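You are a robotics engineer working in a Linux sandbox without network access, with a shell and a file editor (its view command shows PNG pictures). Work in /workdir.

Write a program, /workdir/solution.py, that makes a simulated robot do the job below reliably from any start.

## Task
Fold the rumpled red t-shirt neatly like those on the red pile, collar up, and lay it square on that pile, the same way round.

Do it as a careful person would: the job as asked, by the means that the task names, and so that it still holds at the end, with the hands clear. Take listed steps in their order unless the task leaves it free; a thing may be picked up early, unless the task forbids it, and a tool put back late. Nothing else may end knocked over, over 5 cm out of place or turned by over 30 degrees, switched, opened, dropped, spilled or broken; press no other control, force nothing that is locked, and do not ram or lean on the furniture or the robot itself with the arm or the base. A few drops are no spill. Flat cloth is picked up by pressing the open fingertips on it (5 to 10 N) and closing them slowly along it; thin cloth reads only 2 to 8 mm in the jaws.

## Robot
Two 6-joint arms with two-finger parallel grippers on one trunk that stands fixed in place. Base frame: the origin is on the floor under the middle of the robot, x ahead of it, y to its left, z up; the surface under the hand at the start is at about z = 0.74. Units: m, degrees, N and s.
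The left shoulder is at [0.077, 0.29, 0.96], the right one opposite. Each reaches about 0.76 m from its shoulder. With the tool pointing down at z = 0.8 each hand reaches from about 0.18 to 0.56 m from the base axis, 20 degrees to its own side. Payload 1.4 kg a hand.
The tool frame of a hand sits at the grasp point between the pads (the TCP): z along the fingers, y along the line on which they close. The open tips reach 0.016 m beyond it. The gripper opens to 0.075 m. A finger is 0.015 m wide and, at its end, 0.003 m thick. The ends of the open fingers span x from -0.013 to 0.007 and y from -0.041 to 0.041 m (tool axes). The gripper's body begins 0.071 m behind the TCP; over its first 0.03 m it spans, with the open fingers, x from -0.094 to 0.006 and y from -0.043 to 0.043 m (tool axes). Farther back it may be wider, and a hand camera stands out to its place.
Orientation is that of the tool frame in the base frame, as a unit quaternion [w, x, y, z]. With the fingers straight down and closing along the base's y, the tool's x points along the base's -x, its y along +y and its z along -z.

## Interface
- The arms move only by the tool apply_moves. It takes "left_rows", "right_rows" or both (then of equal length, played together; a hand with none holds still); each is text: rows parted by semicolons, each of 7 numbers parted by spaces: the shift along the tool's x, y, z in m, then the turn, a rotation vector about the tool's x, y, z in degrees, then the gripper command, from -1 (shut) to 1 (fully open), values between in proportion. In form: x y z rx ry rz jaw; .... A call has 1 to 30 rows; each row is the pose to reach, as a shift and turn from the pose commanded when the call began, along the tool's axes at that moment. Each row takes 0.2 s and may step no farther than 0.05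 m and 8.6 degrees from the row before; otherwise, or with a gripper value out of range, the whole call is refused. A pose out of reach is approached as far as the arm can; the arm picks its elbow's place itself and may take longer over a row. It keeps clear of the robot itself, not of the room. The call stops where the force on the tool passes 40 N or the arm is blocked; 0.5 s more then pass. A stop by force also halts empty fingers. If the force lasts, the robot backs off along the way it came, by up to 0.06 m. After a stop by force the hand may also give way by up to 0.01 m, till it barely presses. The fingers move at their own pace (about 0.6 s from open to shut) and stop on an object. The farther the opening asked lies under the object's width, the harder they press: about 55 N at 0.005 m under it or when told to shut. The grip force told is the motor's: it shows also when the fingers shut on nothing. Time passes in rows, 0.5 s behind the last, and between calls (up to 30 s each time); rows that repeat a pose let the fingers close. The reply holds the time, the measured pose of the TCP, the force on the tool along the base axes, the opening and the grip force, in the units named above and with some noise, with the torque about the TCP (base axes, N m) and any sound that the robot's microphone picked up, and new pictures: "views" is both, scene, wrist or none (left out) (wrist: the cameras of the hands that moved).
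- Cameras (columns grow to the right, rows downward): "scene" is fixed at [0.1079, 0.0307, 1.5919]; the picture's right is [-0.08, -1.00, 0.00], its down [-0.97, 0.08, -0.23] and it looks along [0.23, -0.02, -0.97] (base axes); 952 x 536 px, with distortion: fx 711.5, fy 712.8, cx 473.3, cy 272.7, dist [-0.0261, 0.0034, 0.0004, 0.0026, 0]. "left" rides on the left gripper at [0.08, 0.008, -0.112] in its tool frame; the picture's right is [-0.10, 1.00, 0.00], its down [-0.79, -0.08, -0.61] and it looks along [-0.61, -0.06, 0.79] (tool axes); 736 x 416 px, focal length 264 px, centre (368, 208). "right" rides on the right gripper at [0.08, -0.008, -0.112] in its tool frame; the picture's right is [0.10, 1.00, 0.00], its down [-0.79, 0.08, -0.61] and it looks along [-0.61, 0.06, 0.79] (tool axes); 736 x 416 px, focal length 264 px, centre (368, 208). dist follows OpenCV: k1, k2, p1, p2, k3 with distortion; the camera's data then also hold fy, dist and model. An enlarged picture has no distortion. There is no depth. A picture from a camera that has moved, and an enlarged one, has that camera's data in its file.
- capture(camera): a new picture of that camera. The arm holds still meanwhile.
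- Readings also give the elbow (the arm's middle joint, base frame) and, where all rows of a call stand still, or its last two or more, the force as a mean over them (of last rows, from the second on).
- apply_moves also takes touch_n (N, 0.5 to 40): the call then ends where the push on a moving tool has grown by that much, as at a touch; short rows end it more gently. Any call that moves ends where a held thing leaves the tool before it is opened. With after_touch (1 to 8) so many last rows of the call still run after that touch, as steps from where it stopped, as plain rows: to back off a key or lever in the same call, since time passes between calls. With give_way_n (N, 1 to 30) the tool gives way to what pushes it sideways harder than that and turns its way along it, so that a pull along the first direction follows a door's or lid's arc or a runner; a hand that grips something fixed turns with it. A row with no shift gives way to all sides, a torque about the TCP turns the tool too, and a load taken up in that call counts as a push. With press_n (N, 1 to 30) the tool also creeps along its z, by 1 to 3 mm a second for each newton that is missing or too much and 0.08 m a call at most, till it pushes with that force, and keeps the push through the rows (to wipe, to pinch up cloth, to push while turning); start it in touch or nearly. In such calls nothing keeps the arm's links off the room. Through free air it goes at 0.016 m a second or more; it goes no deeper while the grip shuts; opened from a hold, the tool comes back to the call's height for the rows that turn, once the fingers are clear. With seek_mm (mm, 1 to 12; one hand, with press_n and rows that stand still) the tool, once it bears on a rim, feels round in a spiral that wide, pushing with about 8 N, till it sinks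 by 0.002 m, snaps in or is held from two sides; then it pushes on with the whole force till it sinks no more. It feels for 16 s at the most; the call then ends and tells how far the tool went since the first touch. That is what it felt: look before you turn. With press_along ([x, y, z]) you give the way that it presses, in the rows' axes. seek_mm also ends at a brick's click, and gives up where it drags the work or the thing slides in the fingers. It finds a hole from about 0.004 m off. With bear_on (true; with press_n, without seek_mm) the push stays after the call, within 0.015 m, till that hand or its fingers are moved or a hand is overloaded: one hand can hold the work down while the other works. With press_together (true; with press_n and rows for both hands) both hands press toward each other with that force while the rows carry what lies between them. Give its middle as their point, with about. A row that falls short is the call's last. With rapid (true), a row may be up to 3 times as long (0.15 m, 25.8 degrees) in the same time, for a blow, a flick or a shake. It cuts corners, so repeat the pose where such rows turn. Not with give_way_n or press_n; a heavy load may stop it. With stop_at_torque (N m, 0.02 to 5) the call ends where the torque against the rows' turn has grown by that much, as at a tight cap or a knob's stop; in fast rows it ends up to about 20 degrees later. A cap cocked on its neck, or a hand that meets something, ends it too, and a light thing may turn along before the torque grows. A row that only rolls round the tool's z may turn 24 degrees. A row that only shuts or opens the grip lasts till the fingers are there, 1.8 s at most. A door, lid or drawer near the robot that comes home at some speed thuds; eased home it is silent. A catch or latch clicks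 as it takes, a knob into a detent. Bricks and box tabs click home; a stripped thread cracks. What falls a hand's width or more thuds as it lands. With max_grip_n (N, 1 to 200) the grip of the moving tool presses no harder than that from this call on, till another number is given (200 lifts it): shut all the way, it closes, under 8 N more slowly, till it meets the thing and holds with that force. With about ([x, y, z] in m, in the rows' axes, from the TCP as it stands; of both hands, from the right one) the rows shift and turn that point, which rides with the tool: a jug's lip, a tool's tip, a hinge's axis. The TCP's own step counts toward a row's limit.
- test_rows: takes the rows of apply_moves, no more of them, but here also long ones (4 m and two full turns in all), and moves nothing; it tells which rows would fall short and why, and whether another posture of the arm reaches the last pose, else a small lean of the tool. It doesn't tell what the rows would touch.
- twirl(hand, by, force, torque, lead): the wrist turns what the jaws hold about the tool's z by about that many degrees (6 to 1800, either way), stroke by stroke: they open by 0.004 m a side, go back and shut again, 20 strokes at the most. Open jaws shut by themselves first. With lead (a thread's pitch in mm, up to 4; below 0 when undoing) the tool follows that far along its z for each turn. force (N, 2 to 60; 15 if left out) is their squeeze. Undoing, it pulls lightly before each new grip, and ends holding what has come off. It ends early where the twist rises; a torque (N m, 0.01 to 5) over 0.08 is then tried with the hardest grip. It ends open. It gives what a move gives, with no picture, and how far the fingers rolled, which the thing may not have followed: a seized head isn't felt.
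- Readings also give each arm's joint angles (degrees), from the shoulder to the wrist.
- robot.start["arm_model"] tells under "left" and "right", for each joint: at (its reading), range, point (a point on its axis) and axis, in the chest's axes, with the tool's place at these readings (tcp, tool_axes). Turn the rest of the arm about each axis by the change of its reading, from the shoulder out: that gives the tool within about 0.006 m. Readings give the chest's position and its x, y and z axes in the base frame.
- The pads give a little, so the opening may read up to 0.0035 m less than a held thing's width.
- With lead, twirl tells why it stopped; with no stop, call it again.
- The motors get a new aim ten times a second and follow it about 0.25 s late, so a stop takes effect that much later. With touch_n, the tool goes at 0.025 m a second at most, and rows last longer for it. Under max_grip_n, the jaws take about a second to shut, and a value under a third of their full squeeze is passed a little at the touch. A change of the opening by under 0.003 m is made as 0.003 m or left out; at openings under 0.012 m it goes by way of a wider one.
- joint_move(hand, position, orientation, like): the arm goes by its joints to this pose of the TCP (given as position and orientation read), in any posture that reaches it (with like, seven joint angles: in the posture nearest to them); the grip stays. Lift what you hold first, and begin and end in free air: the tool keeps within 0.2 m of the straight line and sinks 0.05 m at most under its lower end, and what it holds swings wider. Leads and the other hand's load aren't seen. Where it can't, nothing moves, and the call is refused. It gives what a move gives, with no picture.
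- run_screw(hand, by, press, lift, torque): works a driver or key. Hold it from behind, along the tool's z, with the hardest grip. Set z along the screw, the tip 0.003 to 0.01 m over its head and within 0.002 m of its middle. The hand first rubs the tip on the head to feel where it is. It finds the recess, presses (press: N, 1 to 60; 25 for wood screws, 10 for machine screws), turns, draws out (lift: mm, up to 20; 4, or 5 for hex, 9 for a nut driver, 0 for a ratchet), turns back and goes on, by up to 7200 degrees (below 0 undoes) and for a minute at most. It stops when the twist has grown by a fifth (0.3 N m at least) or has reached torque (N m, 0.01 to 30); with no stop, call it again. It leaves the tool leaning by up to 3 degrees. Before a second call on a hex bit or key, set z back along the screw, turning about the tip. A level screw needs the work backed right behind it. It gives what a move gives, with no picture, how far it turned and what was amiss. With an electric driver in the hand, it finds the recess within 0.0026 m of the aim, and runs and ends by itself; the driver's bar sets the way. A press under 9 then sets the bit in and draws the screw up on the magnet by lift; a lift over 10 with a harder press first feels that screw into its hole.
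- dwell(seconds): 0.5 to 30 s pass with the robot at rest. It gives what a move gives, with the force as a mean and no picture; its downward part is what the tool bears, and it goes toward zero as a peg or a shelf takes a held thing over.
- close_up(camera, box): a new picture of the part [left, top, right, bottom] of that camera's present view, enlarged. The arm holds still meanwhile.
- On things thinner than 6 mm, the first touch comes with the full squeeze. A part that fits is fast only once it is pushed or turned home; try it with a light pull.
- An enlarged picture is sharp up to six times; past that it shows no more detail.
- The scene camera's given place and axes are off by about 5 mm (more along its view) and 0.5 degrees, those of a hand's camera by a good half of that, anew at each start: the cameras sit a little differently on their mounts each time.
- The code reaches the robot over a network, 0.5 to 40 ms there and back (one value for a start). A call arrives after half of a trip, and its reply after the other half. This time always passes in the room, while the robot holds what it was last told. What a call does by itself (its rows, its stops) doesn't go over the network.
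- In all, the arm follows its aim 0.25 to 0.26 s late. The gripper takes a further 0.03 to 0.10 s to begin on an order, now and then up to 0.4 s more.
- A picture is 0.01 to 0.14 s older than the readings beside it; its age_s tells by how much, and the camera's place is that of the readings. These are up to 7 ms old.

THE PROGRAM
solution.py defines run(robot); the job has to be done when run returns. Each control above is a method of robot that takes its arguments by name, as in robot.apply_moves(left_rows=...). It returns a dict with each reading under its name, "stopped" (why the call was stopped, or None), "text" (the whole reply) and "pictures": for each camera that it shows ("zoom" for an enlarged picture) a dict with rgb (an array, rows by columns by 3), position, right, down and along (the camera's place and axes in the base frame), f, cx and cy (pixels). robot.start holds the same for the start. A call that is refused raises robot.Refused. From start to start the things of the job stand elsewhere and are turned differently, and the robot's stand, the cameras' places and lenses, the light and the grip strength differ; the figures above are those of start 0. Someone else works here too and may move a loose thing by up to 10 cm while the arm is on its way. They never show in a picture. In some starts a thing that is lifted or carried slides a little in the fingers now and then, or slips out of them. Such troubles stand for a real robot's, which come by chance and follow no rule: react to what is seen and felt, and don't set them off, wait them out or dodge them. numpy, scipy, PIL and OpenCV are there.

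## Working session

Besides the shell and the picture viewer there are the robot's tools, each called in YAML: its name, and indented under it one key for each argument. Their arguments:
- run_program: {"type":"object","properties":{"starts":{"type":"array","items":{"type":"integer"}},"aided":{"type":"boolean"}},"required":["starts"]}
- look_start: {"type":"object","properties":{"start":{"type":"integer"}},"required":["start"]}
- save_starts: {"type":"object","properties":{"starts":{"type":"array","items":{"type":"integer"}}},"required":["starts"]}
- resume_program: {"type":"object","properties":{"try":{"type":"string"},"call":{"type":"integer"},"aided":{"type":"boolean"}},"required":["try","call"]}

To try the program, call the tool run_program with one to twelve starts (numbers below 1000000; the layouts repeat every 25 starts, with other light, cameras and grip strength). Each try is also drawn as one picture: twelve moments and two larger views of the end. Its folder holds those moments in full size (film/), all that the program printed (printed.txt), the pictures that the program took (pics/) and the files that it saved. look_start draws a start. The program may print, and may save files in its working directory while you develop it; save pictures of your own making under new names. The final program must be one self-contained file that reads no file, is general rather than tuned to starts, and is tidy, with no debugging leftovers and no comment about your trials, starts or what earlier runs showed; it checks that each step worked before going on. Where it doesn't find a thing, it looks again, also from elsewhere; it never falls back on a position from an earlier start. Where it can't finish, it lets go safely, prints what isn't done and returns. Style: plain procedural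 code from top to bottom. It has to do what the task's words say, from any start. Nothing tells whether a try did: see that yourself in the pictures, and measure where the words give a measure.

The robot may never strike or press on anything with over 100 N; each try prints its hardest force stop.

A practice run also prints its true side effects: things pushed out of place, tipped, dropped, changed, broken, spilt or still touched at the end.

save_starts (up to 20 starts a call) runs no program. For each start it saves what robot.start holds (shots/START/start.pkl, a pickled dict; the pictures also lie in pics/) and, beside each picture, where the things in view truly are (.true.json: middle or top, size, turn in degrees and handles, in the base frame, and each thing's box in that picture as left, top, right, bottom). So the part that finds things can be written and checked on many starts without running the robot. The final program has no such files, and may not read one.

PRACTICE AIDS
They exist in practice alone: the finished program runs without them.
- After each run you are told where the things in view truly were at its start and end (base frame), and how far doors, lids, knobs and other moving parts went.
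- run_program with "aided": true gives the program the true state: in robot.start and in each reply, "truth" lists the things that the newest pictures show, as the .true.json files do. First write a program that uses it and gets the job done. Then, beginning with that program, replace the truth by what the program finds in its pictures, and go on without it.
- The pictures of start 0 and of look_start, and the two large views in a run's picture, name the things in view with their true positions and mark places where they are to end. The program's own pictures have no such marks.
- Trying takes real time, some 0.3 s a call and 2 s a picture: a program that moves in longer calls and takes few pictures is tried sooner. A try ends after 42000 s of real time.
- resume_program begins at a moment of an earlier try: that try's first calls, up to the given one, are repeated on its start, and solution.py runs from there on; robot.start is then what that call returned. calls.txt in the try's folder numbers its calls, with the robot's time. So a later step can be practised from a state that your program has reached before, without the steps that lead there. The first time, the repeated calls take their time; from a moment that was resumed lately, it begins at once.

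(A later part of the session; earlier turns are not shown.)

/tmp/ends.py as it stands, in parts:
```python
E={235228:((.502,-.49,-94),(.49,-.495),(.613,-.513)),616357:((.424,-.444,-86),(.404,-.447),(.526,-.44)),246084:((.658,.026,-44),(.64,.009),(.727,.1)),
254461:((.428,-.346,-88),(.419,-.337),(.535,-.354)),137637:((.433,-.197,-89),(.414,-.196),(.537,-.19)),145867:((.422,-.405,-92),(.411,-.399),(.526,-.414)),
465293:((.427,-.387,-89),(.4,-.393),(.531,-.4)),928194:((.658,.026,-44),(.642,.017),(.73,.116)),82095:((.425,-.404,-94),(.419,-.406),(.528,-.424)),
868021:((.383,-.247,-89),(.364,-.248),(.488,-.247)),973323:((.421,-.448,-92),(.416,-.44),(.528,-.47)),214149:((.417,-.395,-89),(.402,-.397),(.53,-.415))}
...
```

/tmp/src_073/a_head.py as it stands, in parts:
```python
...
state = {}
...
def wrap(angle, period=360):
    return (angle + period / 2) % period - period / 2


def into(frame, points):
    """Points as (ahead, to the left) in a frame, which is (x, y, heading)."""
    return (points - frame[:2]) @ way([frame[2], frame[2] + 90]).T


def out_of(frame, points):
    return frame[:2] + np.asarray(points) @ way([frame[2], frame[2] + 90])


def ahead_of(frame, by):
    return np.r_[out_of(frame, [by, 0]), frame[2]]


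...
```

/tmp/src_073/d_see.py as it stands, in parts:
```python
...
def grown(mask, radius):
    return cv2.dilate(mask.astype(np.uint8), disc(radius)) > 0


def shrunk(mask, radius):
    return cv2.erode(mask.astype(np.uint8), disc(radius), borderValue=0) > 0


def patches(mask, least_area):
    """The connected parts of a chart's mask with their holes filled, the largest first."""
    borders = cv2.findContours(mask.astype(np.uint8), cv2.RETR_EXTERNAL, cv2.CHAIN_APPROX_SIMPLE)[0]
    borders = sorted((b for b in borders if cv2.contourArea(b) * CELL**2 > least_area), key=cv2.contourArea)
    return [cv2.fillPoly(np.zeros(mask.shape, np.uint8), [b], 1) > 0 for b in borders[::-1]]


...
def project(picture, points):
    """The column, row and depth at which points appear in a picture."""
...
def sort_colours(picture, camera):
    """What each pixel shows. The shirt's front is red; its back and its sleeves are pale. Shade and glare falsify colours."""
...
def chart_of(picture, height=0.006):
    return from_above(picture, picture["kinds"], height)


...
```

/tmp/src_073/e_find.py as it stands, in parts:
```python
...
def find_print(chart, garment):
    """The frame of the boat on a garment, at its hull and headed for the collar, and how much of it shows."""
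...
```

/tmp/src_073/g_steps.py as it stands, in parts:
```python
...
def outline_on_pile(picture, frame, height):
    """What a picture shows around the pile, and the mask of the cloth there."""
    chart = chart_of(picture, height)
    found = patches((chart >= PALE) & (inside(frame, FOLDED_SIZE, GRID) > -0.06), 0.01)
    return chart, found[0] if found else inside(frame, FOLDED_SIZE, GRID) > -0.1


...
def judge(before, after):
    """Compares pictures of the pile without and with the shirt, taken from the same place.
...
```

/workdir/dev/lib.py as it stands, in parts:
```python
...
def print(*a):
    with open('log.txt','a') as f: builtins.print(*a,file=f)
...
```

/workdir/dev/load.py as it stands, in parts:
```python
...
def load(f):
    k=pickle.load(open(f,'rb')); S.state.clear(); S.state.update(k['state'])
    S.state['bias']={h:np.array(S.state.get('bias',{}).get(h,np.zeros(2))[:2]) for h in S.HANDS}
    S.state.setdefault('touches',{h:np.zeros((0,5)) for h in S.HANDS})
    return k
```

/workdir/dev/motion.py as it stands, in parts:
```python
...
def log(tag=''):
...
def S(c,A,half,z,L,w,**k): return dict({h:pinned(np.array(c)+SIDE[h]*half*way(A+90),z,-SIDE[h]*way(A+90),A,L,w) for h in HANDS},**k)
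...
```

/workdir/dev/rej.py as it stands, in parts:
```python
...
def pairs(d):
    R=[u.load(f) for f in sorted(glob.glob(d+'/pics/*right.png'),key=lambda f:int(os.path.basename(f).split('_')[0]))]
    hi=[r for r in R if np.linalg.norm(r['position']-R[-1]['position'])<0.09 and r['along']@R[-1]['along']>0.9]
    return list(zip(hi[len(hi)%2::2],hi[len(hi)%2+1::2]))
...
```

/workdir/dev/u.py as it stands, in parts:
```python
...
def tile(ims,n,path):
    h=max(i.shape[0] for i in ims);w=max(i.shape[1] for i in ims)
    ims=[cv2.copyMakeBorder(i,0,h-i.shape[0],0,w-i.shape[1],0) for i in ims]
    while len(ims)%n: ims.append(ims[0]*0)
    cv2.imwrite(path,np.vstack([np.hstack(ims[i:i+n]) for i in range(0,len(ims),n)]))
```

View /workdir/pics/a.png

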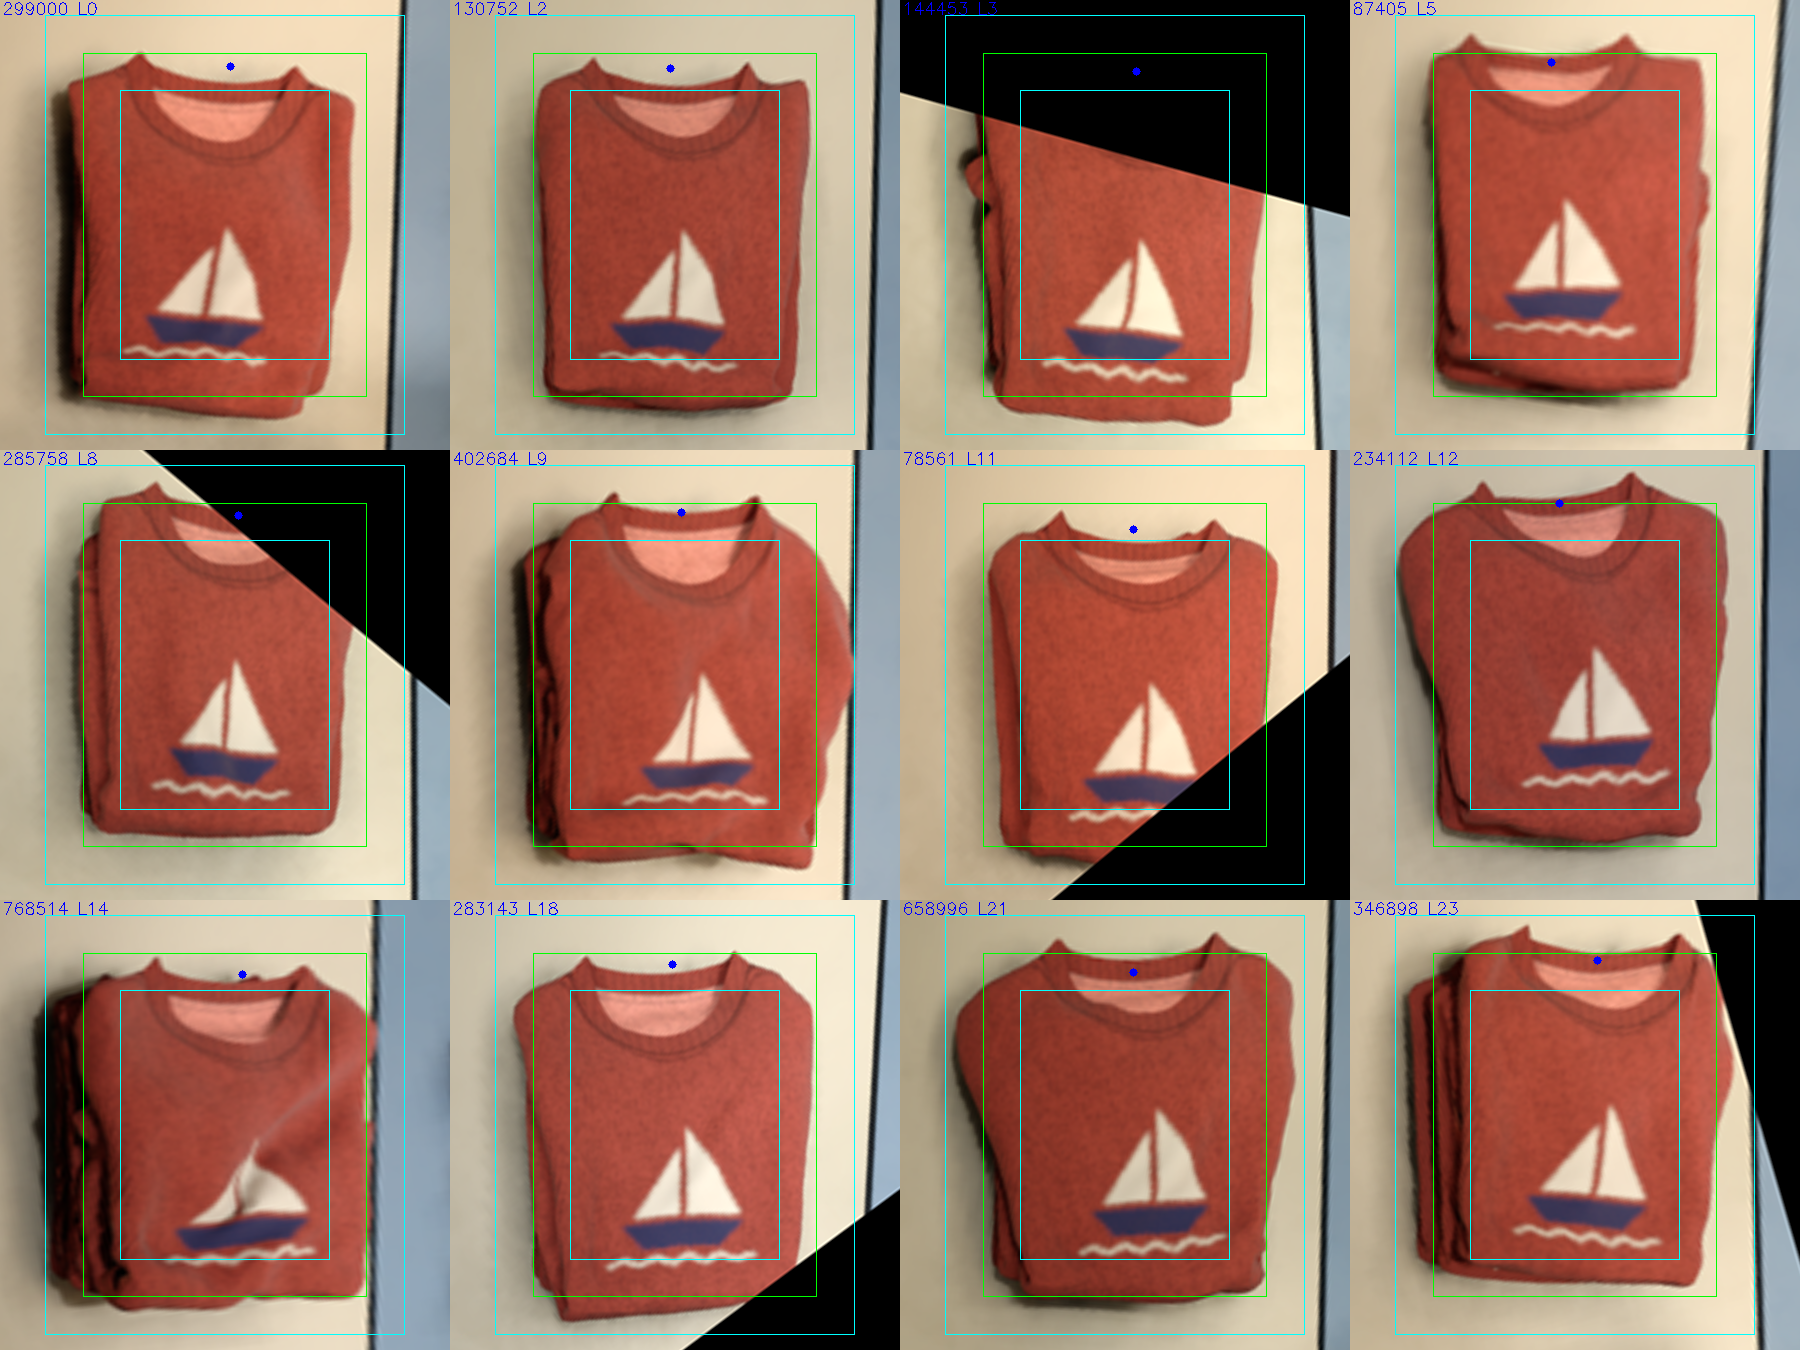

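```bash
cd /workdir; cat > /tmp/close.py <<'E'
import sys,glob,os; sys.path[:0]=['/workdir','/workdir/dev','/tmp']
import numpy as np, cv2, u, solution as S
from ends import E
rows=[[],[]]
for n in map(int,sys.argv[1:]):
    d=glob.glob(f'/workdir/runs/073_start{n}')[0]
    R=[u.load(f) for f in sorted(glob.glob(d+'/pics/*right.png'),key=lambda f:int(os.path.basename(f).split('_')[0]))]
    hi=[r for r in R if np.linalg.norm(r['position']-R[-1]['position'])<0.09 and r['along']@R[-1]['along']>0.9]
    P=np.array(E[n][0])+[0,0,90]; N=360; r=0.36/N
    g=np.stack(np.meshgrid((N/2-np.arange(N))*r,(N/2-np.arange(N))*r,indexing='ij'),-1)
    for row,p,h in ((rows[0],hi[-2],.036),(rows[1],hi[-1],.05)):
        if n%25 not in (9,14,19,22,12,21,1,2,13,0,6,10,16):
            S.state.update({'first red':{},'reply':{'right_width':0.0}}); S.HANDS=('right',); b=hi[-2]; b['kinds']=S.sort_colours(b,'right'); ch=S.chart_of(b,.042)
            P=min([S.ahead_of(f,.08) for f,k in (S.find_print(ch,q) for q in S.patches(ch>=S.PALE,0.012)) if k>0.6],key=lambda f:f[1])
        c,w,_=S.project(p,np.dstack([S.out_of(P,g),np.full((N,N),S.TABLE+h)]))
        im=cv2.remap(np.ascontiguousarray(p['rgb'][...,::-1]),c.astype(np.float32),w.astype(np.float32),cv2.INTER_CUBIC)
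        for k in range(-150,151,25): cv2.line(im,(N//2+k,N-8),(N//2+k,N),(255,0,0),1)
        cv2.putText(im,str(n),(2,14),0,.55,(255,0,0),1); row.append(im)
cv2.imwrite('/workdir/pics/b.png',np.vstack([np.hstack(r) for r in rows]))
E
python3 /tmp/close.py 402684 768514 234112 658996 144453
```

```text
(no output)
```

View /workdir/pics/b.png

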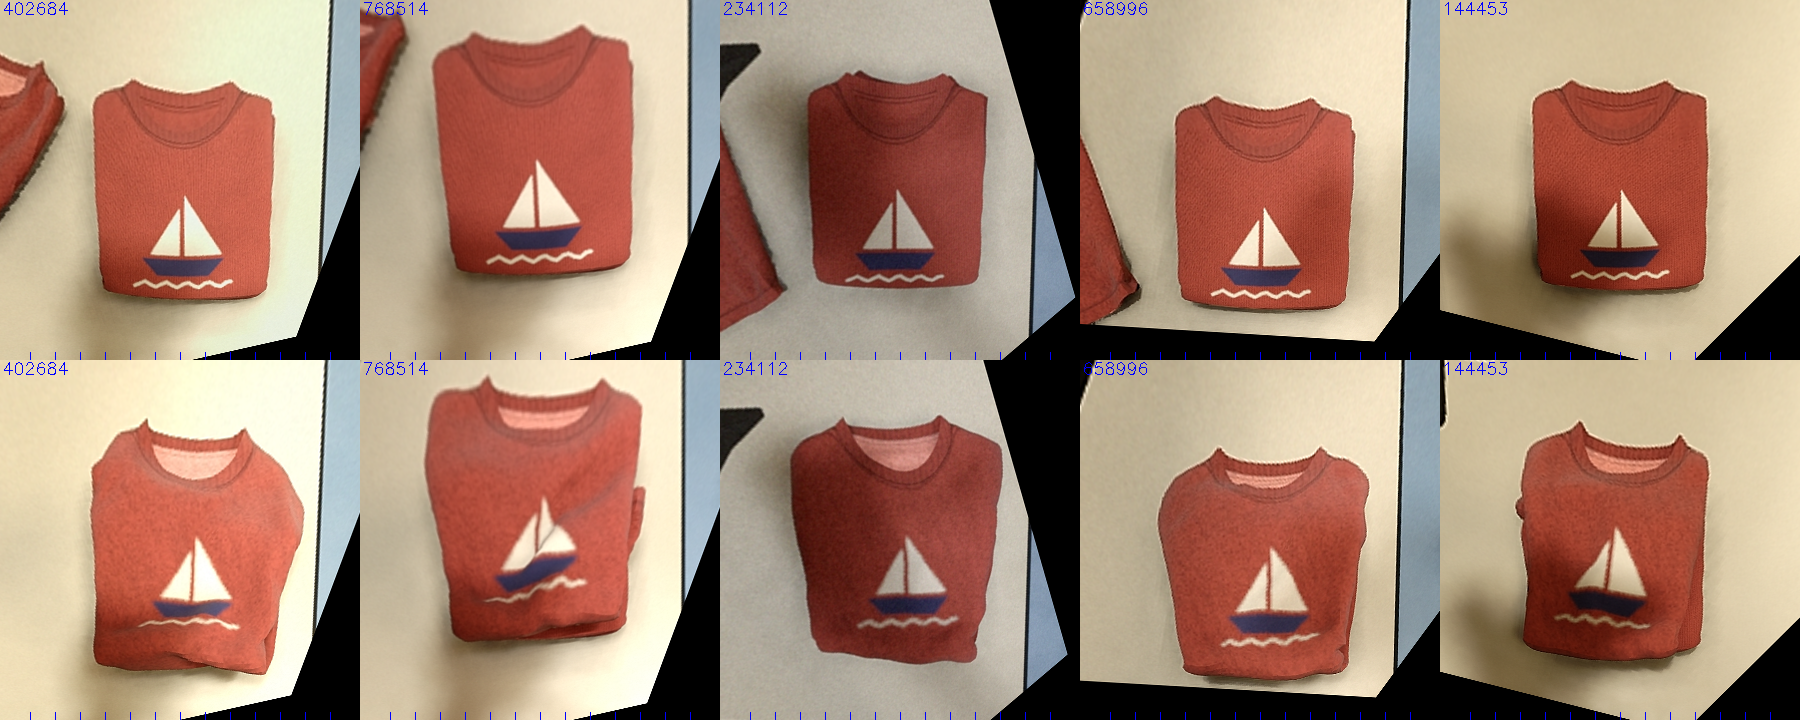

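View /workdir/runs/073_start768514/film.png

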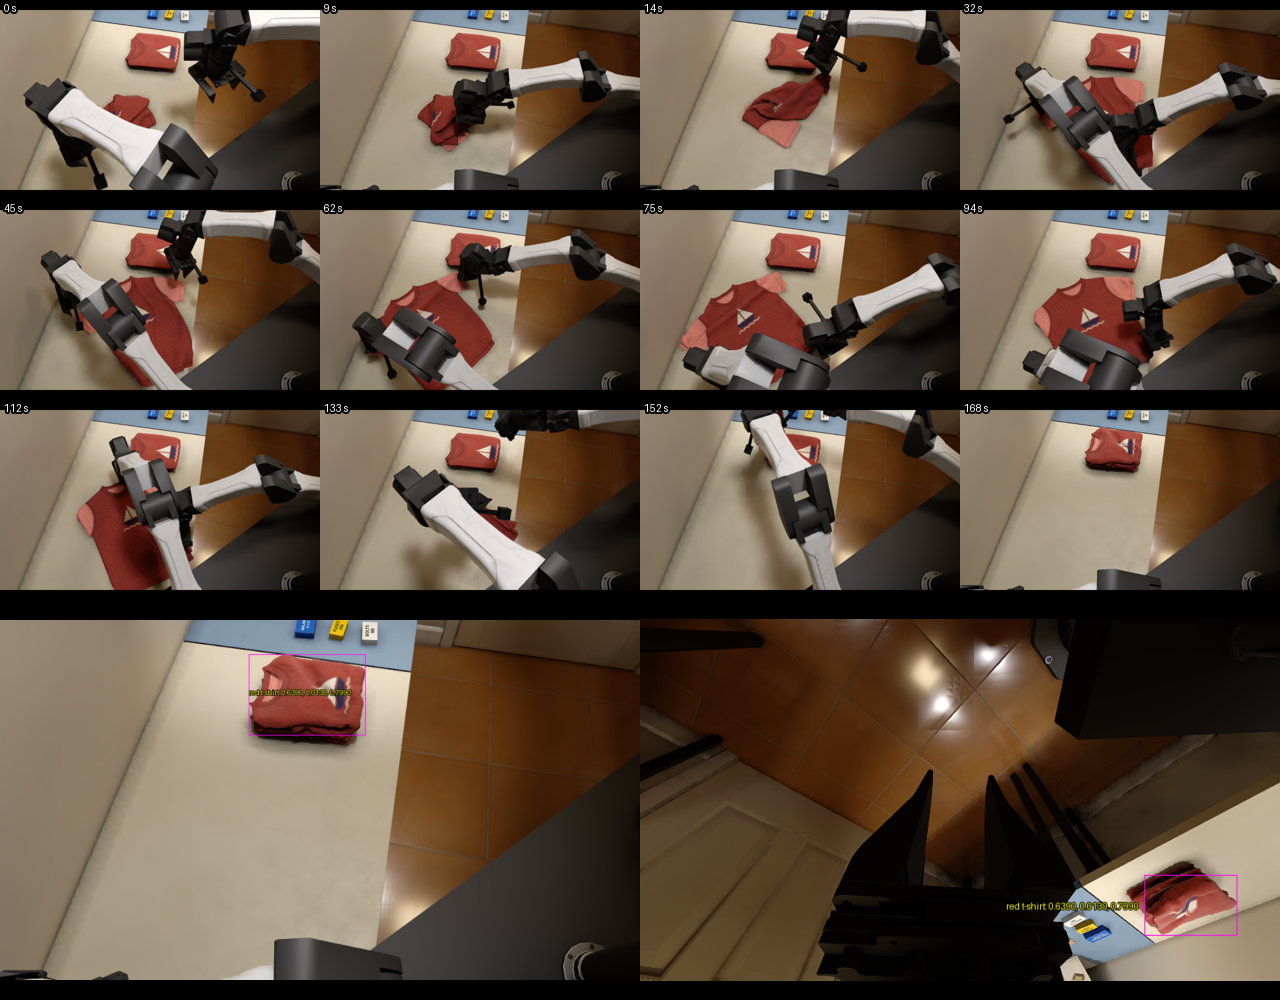

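```bash
cd /workdir; for d in runs/073_*; do echo $d $(stat -c %y $d/solution.py | cut -c12-19) $(stat -c %y $d/film.png | cut -c12-19) $(tail -1 $d/calls.txt); done; f=$(ls shots/*/pics/*scene*.true.json | head -1); python3 -c "
import json,sys
t=json.load(open('$f'))
for x in (t if isinstance(t,list) else t.get('things',t)):
    if 'shirt' in json.dumps(x): print(json.dumps(x))
"; grep -l truth dev/*.py /tmp/*.py 2>/dev/null | head -20; ls runs | grep -v -E '^[0-9]+_start[0-9]+$' | head
```

```text
runs/073_start130752 22:11:10 00:00:00 239 371.5 s apply_moves
runs/073_start144453 22:11:08 00:00:00 466 750.3 s capture
runs/073_start234112 22:10:52 00:00:00 218 328.8 s apply_moves
runs/073_start283143 22:11:09 00:00:00 109 163.8 s capture
runs/073_start285758 22:10:51 00:00:00 110 176.7 s capture
runs/073_start299000 22:11:10 00:00:00 97 149.1 s apply_moves
runs/073_start346898 22:10:50 00:00:00 422 638.4 s capture
runs/073_start402684 22:10:51 00:00:00 789 1202.5 s apply_moves
runs/073_start658996 22:11:10 00:00:00 103 151.1 s apply_moves
runs/073_start768514 22:10:52 00:00:00 104 167.6 s apply_moves
runs/073_start78561 22:11:10 00:00:00 194 311.4 s apply_moves
runs/073_start87405 22:10:52 00:00:00 103 163.2 s capture
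{"name": "red t-shirt", "centre": [0.372, 0.009, 0.762], "corners": [[0.278, 0.097, 0.745], [0.276, -0.048, 0.755], [0.411, -0.078, 0.756], [0.46, 0.077, 0.75]], "top_z": 0.805, "own_corners": [[0.334, -0.031, 0.743], [0.374, 0.016, 0.742], [0.426, -0.036, 0.741], [0.289, 0.1, 0.741]], "lies_open": 0.22, "neck": [0.402, 0.059, 0.742], "box": [398, 146, 570, 312]}
{"name": "folded red t-shirt", "centre": [0.333, -0.297, 0.771], "size": [0.189, 0.229, 0.021], "yaw": -89.0, "tilt": 0, "foot_top_z": [0.761, 0.782], "box": [653, 144, 823, 325]}
{"name": "folded red t-shirt", "centre": [0.344, -0.304, 0.75], "size": [0.189, 0.229, 0.021], "yaw": -91.0, "tilt": 0, "foot_top_z": [0.738, 0.762], "box": [663, 226, 682, 319]}
dev/fin.py
dev/lib.py
dev/motion.py
/tmp/e1.py
/tmp/tc.py
/tmp/x.py
/tmp/x0.py
/tmp/x0_carry.py
```

```bash
cd /workdir; timeout 300 python3 - <<'E'
import os,sys,pickle,glob,json,numpy as np; sys.path.insert(0,'/workdir')
n=0
for f in sorted(glob.glob('/workdir/runs/*/k*_final.pkl')):
    k=pickle.load(open(f,'rb')); t=k['state'].get('truth')
    if t:
        n+=1
        print(f[14:],[ {a:b for a,b in x.items() if a in('size','middle','turn','turned')} if isinstance(x,dict) else x for x in t if 'red t-shirt' in json.dumps(x) and 'folded' not in json.dumps(x)][:1])
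print(n)
E
```

```text
057_start4109/k19_final.pkl [{}]
057_start4114/k18_final.pkl [{}]
057_start4119/k19_final.pkl [{}]
057_start4122/k18_final.pkl [{}]
057_start4134/k46_final.pkl [{}]
057_start4147/k56_final.pkl [{}]
062_start5019/k10_final.pkl [{}]
069_start8102/k18_final.pkl [{}]
069_start8109/k19_final.pkl [{}]
069_start8111/k18_final.pkl [{}]
069_start8113/k15_final.pkl [{}]
069_start8114/k19_final.pkl [{}]
069_start8122/k17_final.pkl [{}]
13
```

```bash
cd /workdir; cat > /tmp/cal.py <<'E'
import os,sys,pickle,glob,json,numpy as np,cv2; sys.path[:0]=['/workdir','/workdir/dev']; import u,types
src=''.join(open(f).read() for f in sorted(glob.glob('/workdir/src/?_*.py'))); S=types.ModuleType('S'); exec(src,S.__dict__)
def scene_width(d,P,frame):
    sc=u.load(sorted(glob.glob(d+'/pics/*scene.png'))[-1]); N=450; r=.3/N
    g=np.stack(np.meshgrid((N/2-np.arange(N))*r,(N/2-np.arange(N))*r,indexing='ij'),-1)
for f in sorted(glob.glob('/workdir/runs/*/k*_final.pkl')):
    k=pickle.load(open(f,'rb')); t=k['state'].get('truth')
    if not t: continue
    sh=[x for x in t if x['name']=='red t-shirt'][0]; S.state.clear(); S.state.update(k['state']); P=k['state']['pile']
    out=[]; S.dbg=lambda *a: out.append(a); S.judge(k['before'],k['after'])
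    C=np.array(sh['corners']); c=S.into(P,C[:,:2])
    print(f[14:30],'true corners',(c*1000).round().astype(int).tolist(),'z',((C[:,2]-.74)*1000).round(),'top',round((sh['top_z']-.74)*1000),'true span',(np.ptp(c,axis=0)*1000).round(),'judge',out[0][3].round() if out else None)
E
python3 /tmp/cal.py; cat /tmp/tc.py | head -30
```

```text
057_start4109/k1 true corners [[101, 56], [-120, 87], [-123, -70], [73, -100]] z [59. 58. 60. 61.] top 81 true span [223. 188.] judge [228. 198.]
057_start4114/k1 true corners [[93, 83], [-95, 72], [-101, -81], [80, -111]] z [49. 73. 54. 48.] top 92 true span [195. 194.] judge [213. 210.]
057_start4119/k1 true corners [[76, 86], [-108, 74], [-115, -80], [78, -115]] z [61. 55. 60. 46.] top 78 true span [193. 202.] judge [205. 202.]
057_start4122/k1 true corners [[83, 90], [-109, 76], [-122, -83], [77, -107]] z [49. 61. 50. 57.] top 81 true span [205. 196.] judge [200. 209.]
057_start4134/k4 true corners [[71, 106], [-76, 118], [-79, -58], [91, -105]] z [36. 65. 80. 59.] top 101 true span [170. 223.] judge [208. 227.]
057_start4147/k5 true corners [[-104, 28], [-134, -120], [19, -211], [100, 15]] z [71. 36.  4. 54.] top 76 true span [234. 239.] judge [213. 211.]
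062_start5019/k1 true corners [[77, 104], [-110, 89], [-108, -67], [85, -79]] z [50. 56. 51. 54.] top 79 true span [196. 183.] judge [215. 183.]
069_start8102/k1 true corners [[-107, 94], [-123, -67], [85, -112], [98, 86]] z [55. 65. 45. 58.] top 77 true span [221. 206.] judge [228. 203.]
069_start8109/k1 true corners [[102, 92], [-117, 93], [-113, -62], [72, -110]] z [50. 59. 49. 38.] top 82 true span [219. 204.] judge [210. 215.]
069_start8111/k1 true corners [[99, 80], [-112, 71], [-113, -59], [90, -74]] z [49. 66. 72. 48.] top 84 true span [212. 155.] judge [214. 178.]
069_start8113/k1 true corners [[103, 93], [-106, 84], [-118, -68], [92, -91]] z [53. 56. 62. 47.] top 77 true span [221. 184.] judge [218. 192.]
069_start8114/k1 true corners [[-105, 77], [-102, -55], [77, -105], [114, 85]] z [59. 66. 39. 44.] top 85 true span [219. 190.] judge [211. 206.]
069_start8122/k1 true corners [[95, 85], [-100, 49], [-103, -108], [110, -115]] z [46. 69. 57. 52.] top 81 true span [213. 199.] judge [228. 203.]
import sys,glob,pickle,numpy as np,re; sys.path.insert(0,'/workdir'); from solution import *
for f in sorted(glob.glob('/workdir/runs/*/k*_final.pkl')):
    k=pickle.load(open(f,'rb')); T=k['state'].get('truth')
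    if not T: continue
    T=T['things'] if isinstance(T,dict) else T
    sh=[t for t in T if t['name']=='red t-shirt']
    if not sh: continue
    sh=sh[0]; n=int(re.search(r'start(\d+)',f).group(1))%25
    P={9:(.658,.026,46),14:(.658,.026,46),19:(.658,.026,46),22:(.587,.026,46)}.get(n)
    pl=[t for t in T if t['name']=='folded red t-shirt' and t['centre'][2]>.76]
    if pl: P=(*pl[0]['centre'][:2],pl[0]['yaw']+90)
    if P is None: P=k['state']['pile']
    P=np.array(P)
    print(f[14:],'top',sh['top_z'],'centre',(into(P,np.array(sh['centre'][:2]))*1000).round(),'neck',(into(P,np.array(sh['neck'][:2]))*1000).round(),'corners',(into(P,np.array(sh['corners'])[:,:2])*1000).round().tolist(),[k for k in sh if k not in('name','centre','corners','top_z','own_corners','neck','box')],bool(pl))
    print('      ',[l[l.index('JUDGE'):].strip()[:150] for l in open(os.path.dirname(f)+'/log.txt') if 'JUDGE' in l])
```

```bash
cd /workdir; cat > /tmp/tri.py <<'E'
"""Width of the laid shirt from two cameras, each referred to the bare pile, for several assumed rim heights"""
import os,sys,glob,numpy as np,cv2; sys.path[:0]=['/workdir','/workdir/dev','/tmp']; import u, solution as S
from ends import E
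N=600; r=.3/N; g=np.stack(np.meshgrid((N/2-np.arange(N))*r,(N/2-np.arange(N))*r,indexing='ij'),-1)
def mask(p,rgb,P,h,k=1):
    c,w,_=S.project(p,np.dstack([S.out_of(P,g),np.full((N,N),S.TABLE+h)]))
    im=cv2.remap(rgb,((c+.5)*k-.5).astype(np.float32),((w+.5)*k-.5).astype(np.float32),cv2.INTER_LINEAR).astype(float)+4
    red=np.log(im[...,0]/im[...,1])-.55*np.log(im[...,1]/im[...,2]); lvl=np.median(red[250:300,270:330]); out=np.median(red[:20]) if im[:20].min()>4 else 0
    m=((red>(lvl+min(out,.1))/2)).astype(np.uint8); m=cv2.morphologyEx(m,cv2.MORPH_OPEN,np.ones((5,5)))
    n,lab=cv2.connectedComponents(m); m=lab==lab[280,300]
    return m
def rims(m,a0,a1):
    rows=[i for i in range(N) if a0<g[i,0,0]<a1 and m[i].any()]
    return np.array([[g[i,m[i],1].min(),g[i,m[i],1].max()] for i in rows])*1000
for n in map(int,sys.argv[1:]):
    d=glob.glob(f'/workdir/runs/073_start{n}')[0]; P=np.array(E[n][0])+[0,0,90]
    key=lambda f:int(os.path.basename(f).split('_')[0])
    R=[u.load(f) for f in sorted(glob.glob(d+'/pics/*right.png'),key=key)]
    hi=[x for x in R if np.linalg.norm(x['position']-R[-1]['position'])<0.09 and x['along']@R[-1]['along']>0.9]
    sc=u.load(sorted(glob.glob(d+'/pics/*scene.png'),key=key)[1]); end=np.ascontiguousarray(cv2.imread(sorted(glob.glob(d+'/film/*.png'))[-1])[20:380,:,::-1])
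    for name,b,brgb,a,argb,k in (('hand',hi[-2],hi[-2]['rgb'],hi[-1],hi[-1]['rgb'],1),('scene',sc,sc['rgb'],sc,end,640/952)):
        B=rims(mask(b,brgb,P,.031),0.0,0.06); b0,b1=np.median(B,0)
        print(n,name,'eye',(np.r_[S.into(P,b['position'][:2]),b['position'][2]-.74]*1000).round(),'pile %.0f..%.0f (%.0f)'%(b0,b1,b1-b0),end=' | ')
        for h in (.04,.05,.06,.07):
            A=rims(mask(a,argb,P,h,k),-0.0,0.12); print('h%.0f: R %+.0f L %+.0f W %.0f'%(h*1000,b0-A[:,0].min(),A[:,1].max()-b1,A[:,1].max()-A[:,0].min()),end=' | ')
        print()
E
python3 /tmp/tri.py 234112 658996 402684 768514 130752 299000
```

```text
234112 hand eye [  4.   7. 418.] pile -86..92 (178) | h40: R +19 L +19 W 216 | h50: R +16 L +16 W 210 | h60: R +12 L +14 W 204 | h70: R +10 L +11 W 198 | 
234112 scene eye [-271.  268.  833.] pile -87..92 (178) | h40: R +20 L +22 W 220 | h50: R +15 L +24 W 218 | h60: R +10 L +27 W 215 | h70: R +5 L +28 W 212 | 
658996 hand eye [-208.   -3.  377.] pile -94..86 (180) | h40: R +16 L +20 W 216 | h50: R +14 L +16 W 209 | h60: R +11 L +13 W 204 | h70: R +8 L +10 W 197 | 
658996 scene eye [-259.  286.  839.] pile -96..84 (180) | h40: R +22 L +26 W 228 | h50: R +16 L +28 W 224 | h60: R +12 L +30 W 222 | h70: R +7 L +32 W 219 | 
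402684 hand eye [-214.    1.  382.] pile -94..87 (180) | h40: R +32 L +5 W 218 | h50: R +28 L +2 W 211 | h60: R +25 L +0 W 205 | h70: R +21 L -3 W 198 | 
402684 scene eye [-204.  457.  896.] pile -89..90 (180) | h40: R +38 L +6 W 222 | h50: R +31 L +10 W 220 | h60: R +24 L +14 W 218 | h70: R +17 L +18 W 215 | 
768514 hand eye [-217.    6.  380.] pile -150..150 (300) | h40: R -40 L -30 W 230 | h50: R -44 L -34 W 222 | h60: R -47 L -36 W 216 | h70: R -52 L -42 W 206 | 
768514 scene eye [-140.  649.  842.] pile -85..100 (186) | h40: R +27 L +6 W 219 | h50: R +18 L +14 W 216 | h60: R +8 L +20 W 214 | h70: R -2 L +27 W 211 | 
130752 hand eye [-148.    1.  400.] pile -95..86 (180) | h40: R +1 L +6 W 188 | h50: R -2 L +4 W 182 | h60: R -4 L +1 W 177 | h70: R -7 L -2 W 172 | 
130752 scene eye [-249.  231.  840.] pile -91..87 (178) | h40: R +2 L +4 W 184 | h50: R -2 L +6 W 182 | h60: R -6 L +7 W 180 | h70: R -10 L +9 W 178 | 
299000 hand eye [-79.  10. 421.] pile -74..104 (178) | h40: R +6 L +9 W 193 | h50: R +4 L +7 W 188 | h60: R +1 L +4 W 182 | h70: R -1 L +1 W 178 | 
299000 scene eye [-187.  422.  843.] pile -85..94 (178) | h40: R +8 L +6 W 192 | h50: R +2 L +10 W 190 | h60: R -5 L +14 W 188 | h70: R -12 L +18 W 185 | 
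```

```bash
cd /workdir; for d in runs/073_* runs/070_*; do echo $d $(tail -1 $d/calls.txt) $(stat -c %y $d/solution.py | cut -c12-19) $(find $d -type f -printf '%TH:%TM\n' | sort -u | tr '\n' ' ' | awk '{print $1,$2,$(NF-1),$NF}'); done; ls -l --time-style=full-iso runs | tail -13
```

```text
runs/073_start130752 239 371.5 s apply_moves 22:11:10 00:00 22:11 22:11 23:46
runs/073_start144453 466 750.3 s capture 22:11:08 00:00 01:02 01:02 22:11
runs/073_start234112 218 328.8 s apply_moves 22:10:52 00:00 22:10 22:10 23:36
runs/073_start283143 109 163.8 s capture 22:11:09 00:00 22:11 22:11 22:51
runs/073_start285758 110 176.7 s capture 22:10:51 00:00 22:10 22:10 22:56
runs/073_start299000 97 149.1 s apply_moves 22:11:10 00:00 22:11 22:11 22:47
runs/073_start346898 422 638.4 s capture 22:10:50 00:00 00:36 00:36 22:10
runs/073_start402684 789 1202.5 s apply_moves 22:10:51 00:00 02:08 02:08 22:10
runs/073_start658996 103 151.1 s apply_moves 22:11:10 00:00 22:11 22:11 22:48
runs/073_start768514 104 167.6 s apply_moves 22:10:52 00:00 22:10 22:10 22:50
runs/073_start78561 194 311.4 s apply_moves 22:11:10 00:00 22:11 22:11 23:31
runs/073_start87405 103 163.2 s capture 22:10:52 00:00 22:10 22:10 22:50
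runs/070_start137637 575 880.0 s apply_moves 03:42:00 00:00 03:42 03:42 05:20
runs/070_start145867 100 161.9 s capture 03:42:23 00:00 03:42 03:42 04:18
runs/070_start214149 227 357.1 s capture 03:42:23 00:00 03:42 03:42 04:36
runs/070_start235228 240 374.1 s capture 03:42:23 00:00 03:42 03:42 04:37
runs/070_start246084 103 165.1 s apply_moves 03:42:23 00:00 03:42 03:42 04:21
runs/070_start254461 101 155.3 s apply_moves 03:42:01 00:00 03:42 03:42 04:21
runs/070_start465293 109 161.2 s capture 03:42:22 00:00 03:42 03:42 04:19
runs/070_start616357 104 159.8 s capture 03:42:16 00:00 03:42 03:42 04:18
runs/070_start82095 85 133.1 s capture 03:42:00 00:00 03:42 03:42 04:11
runs/070_start868021 100 148.1 s apply_moves 03:42:00 00:00 03:42 03:42 04:17
runs/070_start928194 866 1375.7 s apply_moves 03:42:00 00:00 03:42 03:42 06:05
runs/070_start973323 104 165.9 s capture 03:41:57 00:00 03:41 03:41 04:22
drwxr-xr-x 4 agent agent 4096 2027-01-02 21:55:31.246365122 +0000 072_start955789
drwxr-xr-x 4 agent agent 4096 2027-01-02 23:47:11.102609997 +0000 073_start130752
drwxr-xr-x 4 agent agent 4096 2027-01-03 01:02:58.262776192 +0000 073_start144453
drwxr-xr-x 4 agent agent 4096 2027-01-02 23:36:34.030586712 +0000 073_start234112
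drwxr-xr-x 4 agent agent 4096 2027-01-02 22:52:03.486489106 +0000 073_start283143
drwxr-xr-x 4 agent agent 4096 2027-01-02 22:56:45.926499429 +0000 073_start285758
drwxr-xr-x 4 agent agent 4096 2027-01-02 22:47:45.678479683 +0000 073_start299000
drwxr-xr-x 4 agent agent 4096 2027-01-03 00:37:14.498719769 +0000 073_start346898
drwxr-xr-x 4 agent agent 4096 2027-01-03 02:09:42.614922548 +0000 073_start402684
drwxr-xr-x 4 agent agent 4096 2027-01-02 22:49:00.654482424 +0000 073_start658996
drwxr-xr-x 4 agent agent 4096 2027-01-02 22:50:25.426485522 +0000 073_start768514
drwxr-xr-x 4 agent agent 4096 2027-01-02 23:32:10.854577093 +0000 073_start78561
drwxr-xr-x 4 agent agent 4096 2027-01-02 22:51:06.922487039 +0000 073_start87405
```

```bash
cd /workdir; cat > /tmp/allpairs.py <<'E'
"""Collects all (before, after) pairs of the pile into one pickle"""
import sys,glob,os,pickle; sys.path[:0]=['/workdir','/workdir/dev']
import numpy as np, u
from rej import S,pairs
out=[]
for f in sorted(glob.glob('/workdir/runs/0[5-7]*/k*_final.pkl')):
    if int(f[14:17])<58: continue
    k=pickle.load(open(f,'rb')); n=int(f.split('start')[1].split('/')[0]); out.append((f'{n}',n%25,k['before'],k['after'],k['state']['pile']))
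for d in sorted(glob.glob('/workdir/runs/07[013]*')):
    n=int(d.split('start')[1]); S.state.update({'first red':{},'reply':{'right_width':0.0}}); S.HANDS=('right',)
    P=pairs(d)
    for i,(b,a) in enumerate(P):
        for p in (b,a): p['kinds']=S.sort_colours(p,'right')
        ch=S.chart_of(b,.042); F=[S.ahead_of(f,.08) for f,k in (S.find_print(ch,p) for p in S.patches(ch>=S.PALE,0.012)) if k>0.6]
        if F and n!=955789: out.append((f'{n}'+'*'*(i==len(P)-1),n%25,b,a,min(F,key=lambda f:f[1])))
pickle.dump(out,open('/tmp/pairs.pkl','wb')); print(len(out))
E
timeout 550 python3 /tmp/allpairs.py
```

```text
96
```

```bash
cd /workdir; cat > /tmp/feat.py <<'E'
import sys,glob,os,pickle; sys.path[:0]=['/workdir','/workdir/dev']
import numpy as np, cv2, u
from rej import S
P=pickle.load(open('/tmp/pairs.pkl','rb')); rows=[]
def sails(chart,mask,frame):
    boat=S.find_print(chart,mask)[0]
    if boat is None: return None
    at=S.into(boat,S.GRID); w=mask&(chart==S.OTHER)&(at[...,0]>0.005)&(at[...,0]<0.1)&(np.abs(at[...,1])<0.06)
    w=S.shrunk(S.grown(w,3),3); ps=S.patches(w,0.0003)
    if not ps: return None
    w=ps[0]; pts=np.argwhere(w).astype(np.float32)
    return w.sum()*4, w.sum()/(cv2.contourArea(cv2.convexHull(pts))+cv2.arcLength(cv2.convexHull(pts),True)/2), S.wrap(boat[2]-frame[2])
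for name,L,b,a,pile in P:
    S.state['pile']=pile; got=[]; S.dbg=lambda *x: got.append(x); miss=S.judge(b,a)[0]
    if not got: continue
    g=got[0]; scale=g[-1]/100
    boat=S.find_print(*S.outline_on_pile(b,pile,.042))[0]; frame=pile if boat is None else S.ahead_of(boat,.08)
    A=sails(*S.outline_on_pile(a,frame,.066),frame); B=sails(*S.outline_on_pile(b,frame,.042),frame)
    N=230; r=.29/N; gg=np.stack(np.meshgrid((N/2-np.arange(N))*r,(N/2-np.arange(N))*r,indexing='ij'),-1)/scale
    c,w,_=S.project(a,np.dstack([S.out_of(frame,gg),np.full((N,N),S.TABLE+.058)]))
    im=cv2.remap(np.ascontiguousarray(a['rgb'][...,::-1]),c.astype(np.float32),w.astype(np.float32),cv2.INTER_LINEAR)
    rows.append(dict(name=name,L=L,miss=miss,crease=g[1],width=g[3][1],area=A[0]/B[0] if A and B else 0,convex=A[1] if A else 0,turn=A[2] if A else 0,im=im))
pickle.dump(rows,open('/tmp/feat.pkl','wb'))
T=[]
for r in sorted([r for r in rows if r['miss']<0.9],key=lambda r:r['convex']):
    print(r['name'],'L%d'%r['L'],'miss %.2f crease %d width %.0f area %.2f convex %.3f turn %.0f'%(r['miss'],r['crease'],r['width'],r['area'],r['convex'],r['turn']))
    im=r['im'].copy(); cv2.putText(im,'%s w%.0f c%.2f'%(r['name'],r['width'],r['convex']),(2,12),0,.45,(255,0,0),1); T.append(im)
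u.tile(T,8,'/workdir/pics/a.png')
E
timeout 550 python3 /tmp/feat.py
```

```text
768514* L14 miss 0.52 crease 21 width 190 area 0.78 convex 0.817 turn 17
5019 L19 miss 0.57 crease 20 width 183 area 0.92 convex 0.832 turn -1
5019 L19 miss 0.83 crease 17 width 201 area 0.77 convex 0.836 turn -3
658904* L4 miss 0.53 crease 27 width 183 area 0.94 convex 0.843 turn 2
283143* L18 miss 0.49 crease 19 width 189 area 0.97 convex 0.846 turn 4
8111 L11 miss 0.87 crease 26 width 178 area 1.05 convex 0.851 turn 1
5047 L22 miss 0.61 crease 20 width 196 area 0.86 convex 0.852 turn 0
7108 L8 miss 0.71 crease 34 width 200 area 0.97 convex 0.852 turn 1
145867* L17 miss 0.58 crease 17 width 188 area 0.97 convex 0.859 turn -7
5019 L19 miss 0.70 crease 18 width 192 area 0.81 convex 0.860 turn -6
144453 L3 miss 0.85 crease 35 width 206 area 0.99 convex 0.860 turn -7
8113 L13 miss 0.44 crease 26 width 192 area 1.03 convex 0.864 turn 4
7115 L15 miss 0.77 crease 31 width 175 area 1.02 convex 0.865 turn -2
6023 L23 miss 0.84 crease 21 width 180 area 0.93 convex 0.866 turn -14
912776* L1 miss 0.53 crease 30 width 198 area 0.89 convex 0.867 turn -7
5014 L14 miss 0.84 crease 14 width 200 area 0.98 convex 0.868 turn 2
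144453 L3 miss 0.69 crease 40 width 195 area 0.92 convex 0.870 turn -11
87405* L5 miss 0.69 crease 30 width 177 area 0.90 convex 0.872 turn 1
465293* L18 miss 0.59 crease 23 width 181 area 0.96 convex 0.873 turn -3
246084* L9 miss 0.53 crease 19 width 192 area 0.89 convex 0.876 turn 11
346898* L23 miss 0.67 crease 31 width 177 area 1.08 convex 0.876 turn -7
5201 L1 miss 0.66 crease 22 width 172 area 0.92 convex 0.876 turn 1
130752* L2 miss 0.46 crease 24 width 176 area 1.00 convex 0.880 turn -5
285758* L8 miss 0.65 crease 39 width 182 area 0.94 convex 0.881 turn -11
653153* L3 miss 0.55 crease 33 width 192 area 0.98 convex 0.883 turn 2
235228* L3 miss 0.71 crease 26 width 191 area 0.96 convex 0.883 turn 5
329075* L0 miss 0.60 crease 21 width 173 area 0.90 convex 0.884 turn -2
214149* L24 miss 0.85 crease 19 width 177 area 1.02 convex 0.884 turn -7
878577* L2 miss 0.55 crease 19 width 189 area 1.01 convex 0.885 turn -9
6016 L16 miss 0.71 crease 23 width 180 area 0.94 convex 0.887 turn -6
6003 L3 miss 0.61 crease 31 width 174 area 0.96 convex 0.888 turn -6
7119 L19 miss 0.67 crease 13 width 183 area 0.99 convex 0.888 turn -4
7139 L14 miss 0.82 crease 20 width 208 area 0.88 convex 0.888 turn 6
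7147 L22 miss 0.81 crease 16 width 205 area 0.90 convex 0.892 turn 4
6209 L9 miss 0.46 crease 13 width 188 area 1.03 convex 0.894 turn 2
7114 L14 miss 0.89 crease 12 width 210 area 1.02 convex 0.894 turn 3
144453* L3 miss 0.67 crease 34 width 188 area 1.08 convex 0.895 turn -8
8122 L22 miss 0.72 crease 23 width 203 area 0.93 convex 0.895 turn 7
137637* L12 miss 0.73 crease 41 width 202 area 0.96 convex 0.896 turn 1
78561* L11 miss 0.52 crease 21 width 180 area 1.02 convex 0.896 turn -3
160380 L5 miss 0.80 crease 24 width 196 area 0.96 convex 0.897 turn 6
254461* L11 miss 0.59 crease 28 width 181 area 0.96 convex 0.897 turn -11
428113* L13 miss 0.73 crease 28 width 201 area 1.05 convex 0.898 turn -5
462958* L8 miss 0.57 crease 34 width 186 area 0.98 convex 0.899 turn -4
616357* L7 miss 0.37 crease 16 width 179 area 0.95 convex 0.900 turn 1
234112* L12 miss 0.72 crease 26 width 206 area 0.91 convex 0.901 turn -0
82095* L20 miss 0.72 crease 17 width 170 area 0.87 convex 0.901 turn -9
658996* L21 miss 0.57 crease 16 width 202 area 1.03 convex 0.902 turn 2
234112 L12 miss 0.84 crease 27 width 185 area 0.96 convex 0.902 turn -3
7102 L2 miss 0.67 crease 26 width 188 area 0.97 convex 0.903 turn -3
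402684* L9 miss 0.81 crease 14 width 203 area 0.99 convex 0.904 turn 1
856406* L6 miss 0.60 crease 34 width 203 area 0.90 convex 0.904 turn -2
137637 L12 miss 0.74 crease 39 width 206 area 1.05 convex 0.907 turn -0
402684 L9 miss 0.87 crease 16 width 209 area 1.06 convex 0.909 turn -0
5209 L9 miss 0.64 crease 16 width 187 area 0.93 convex 0.910 turn 6
868021* L21 miss 0.85 crease 22 width 202 area 0.96 convex 0.910 turn -2
6012 L12 miss 0.63 crease 38 width 193 area 0.98 convex 0.911 turn 1
299000* L0 miss 0.49 crease 22 width 182 area 0.94 convex 0.914 turn -5
928194* L19 miss 0.77 crease 17 width 207 area 1.00 convex 0.918 turn 0
978572* L22 miss 0.61 crease 17 width 203 area 1.11 convex 0.920 turn -2
```

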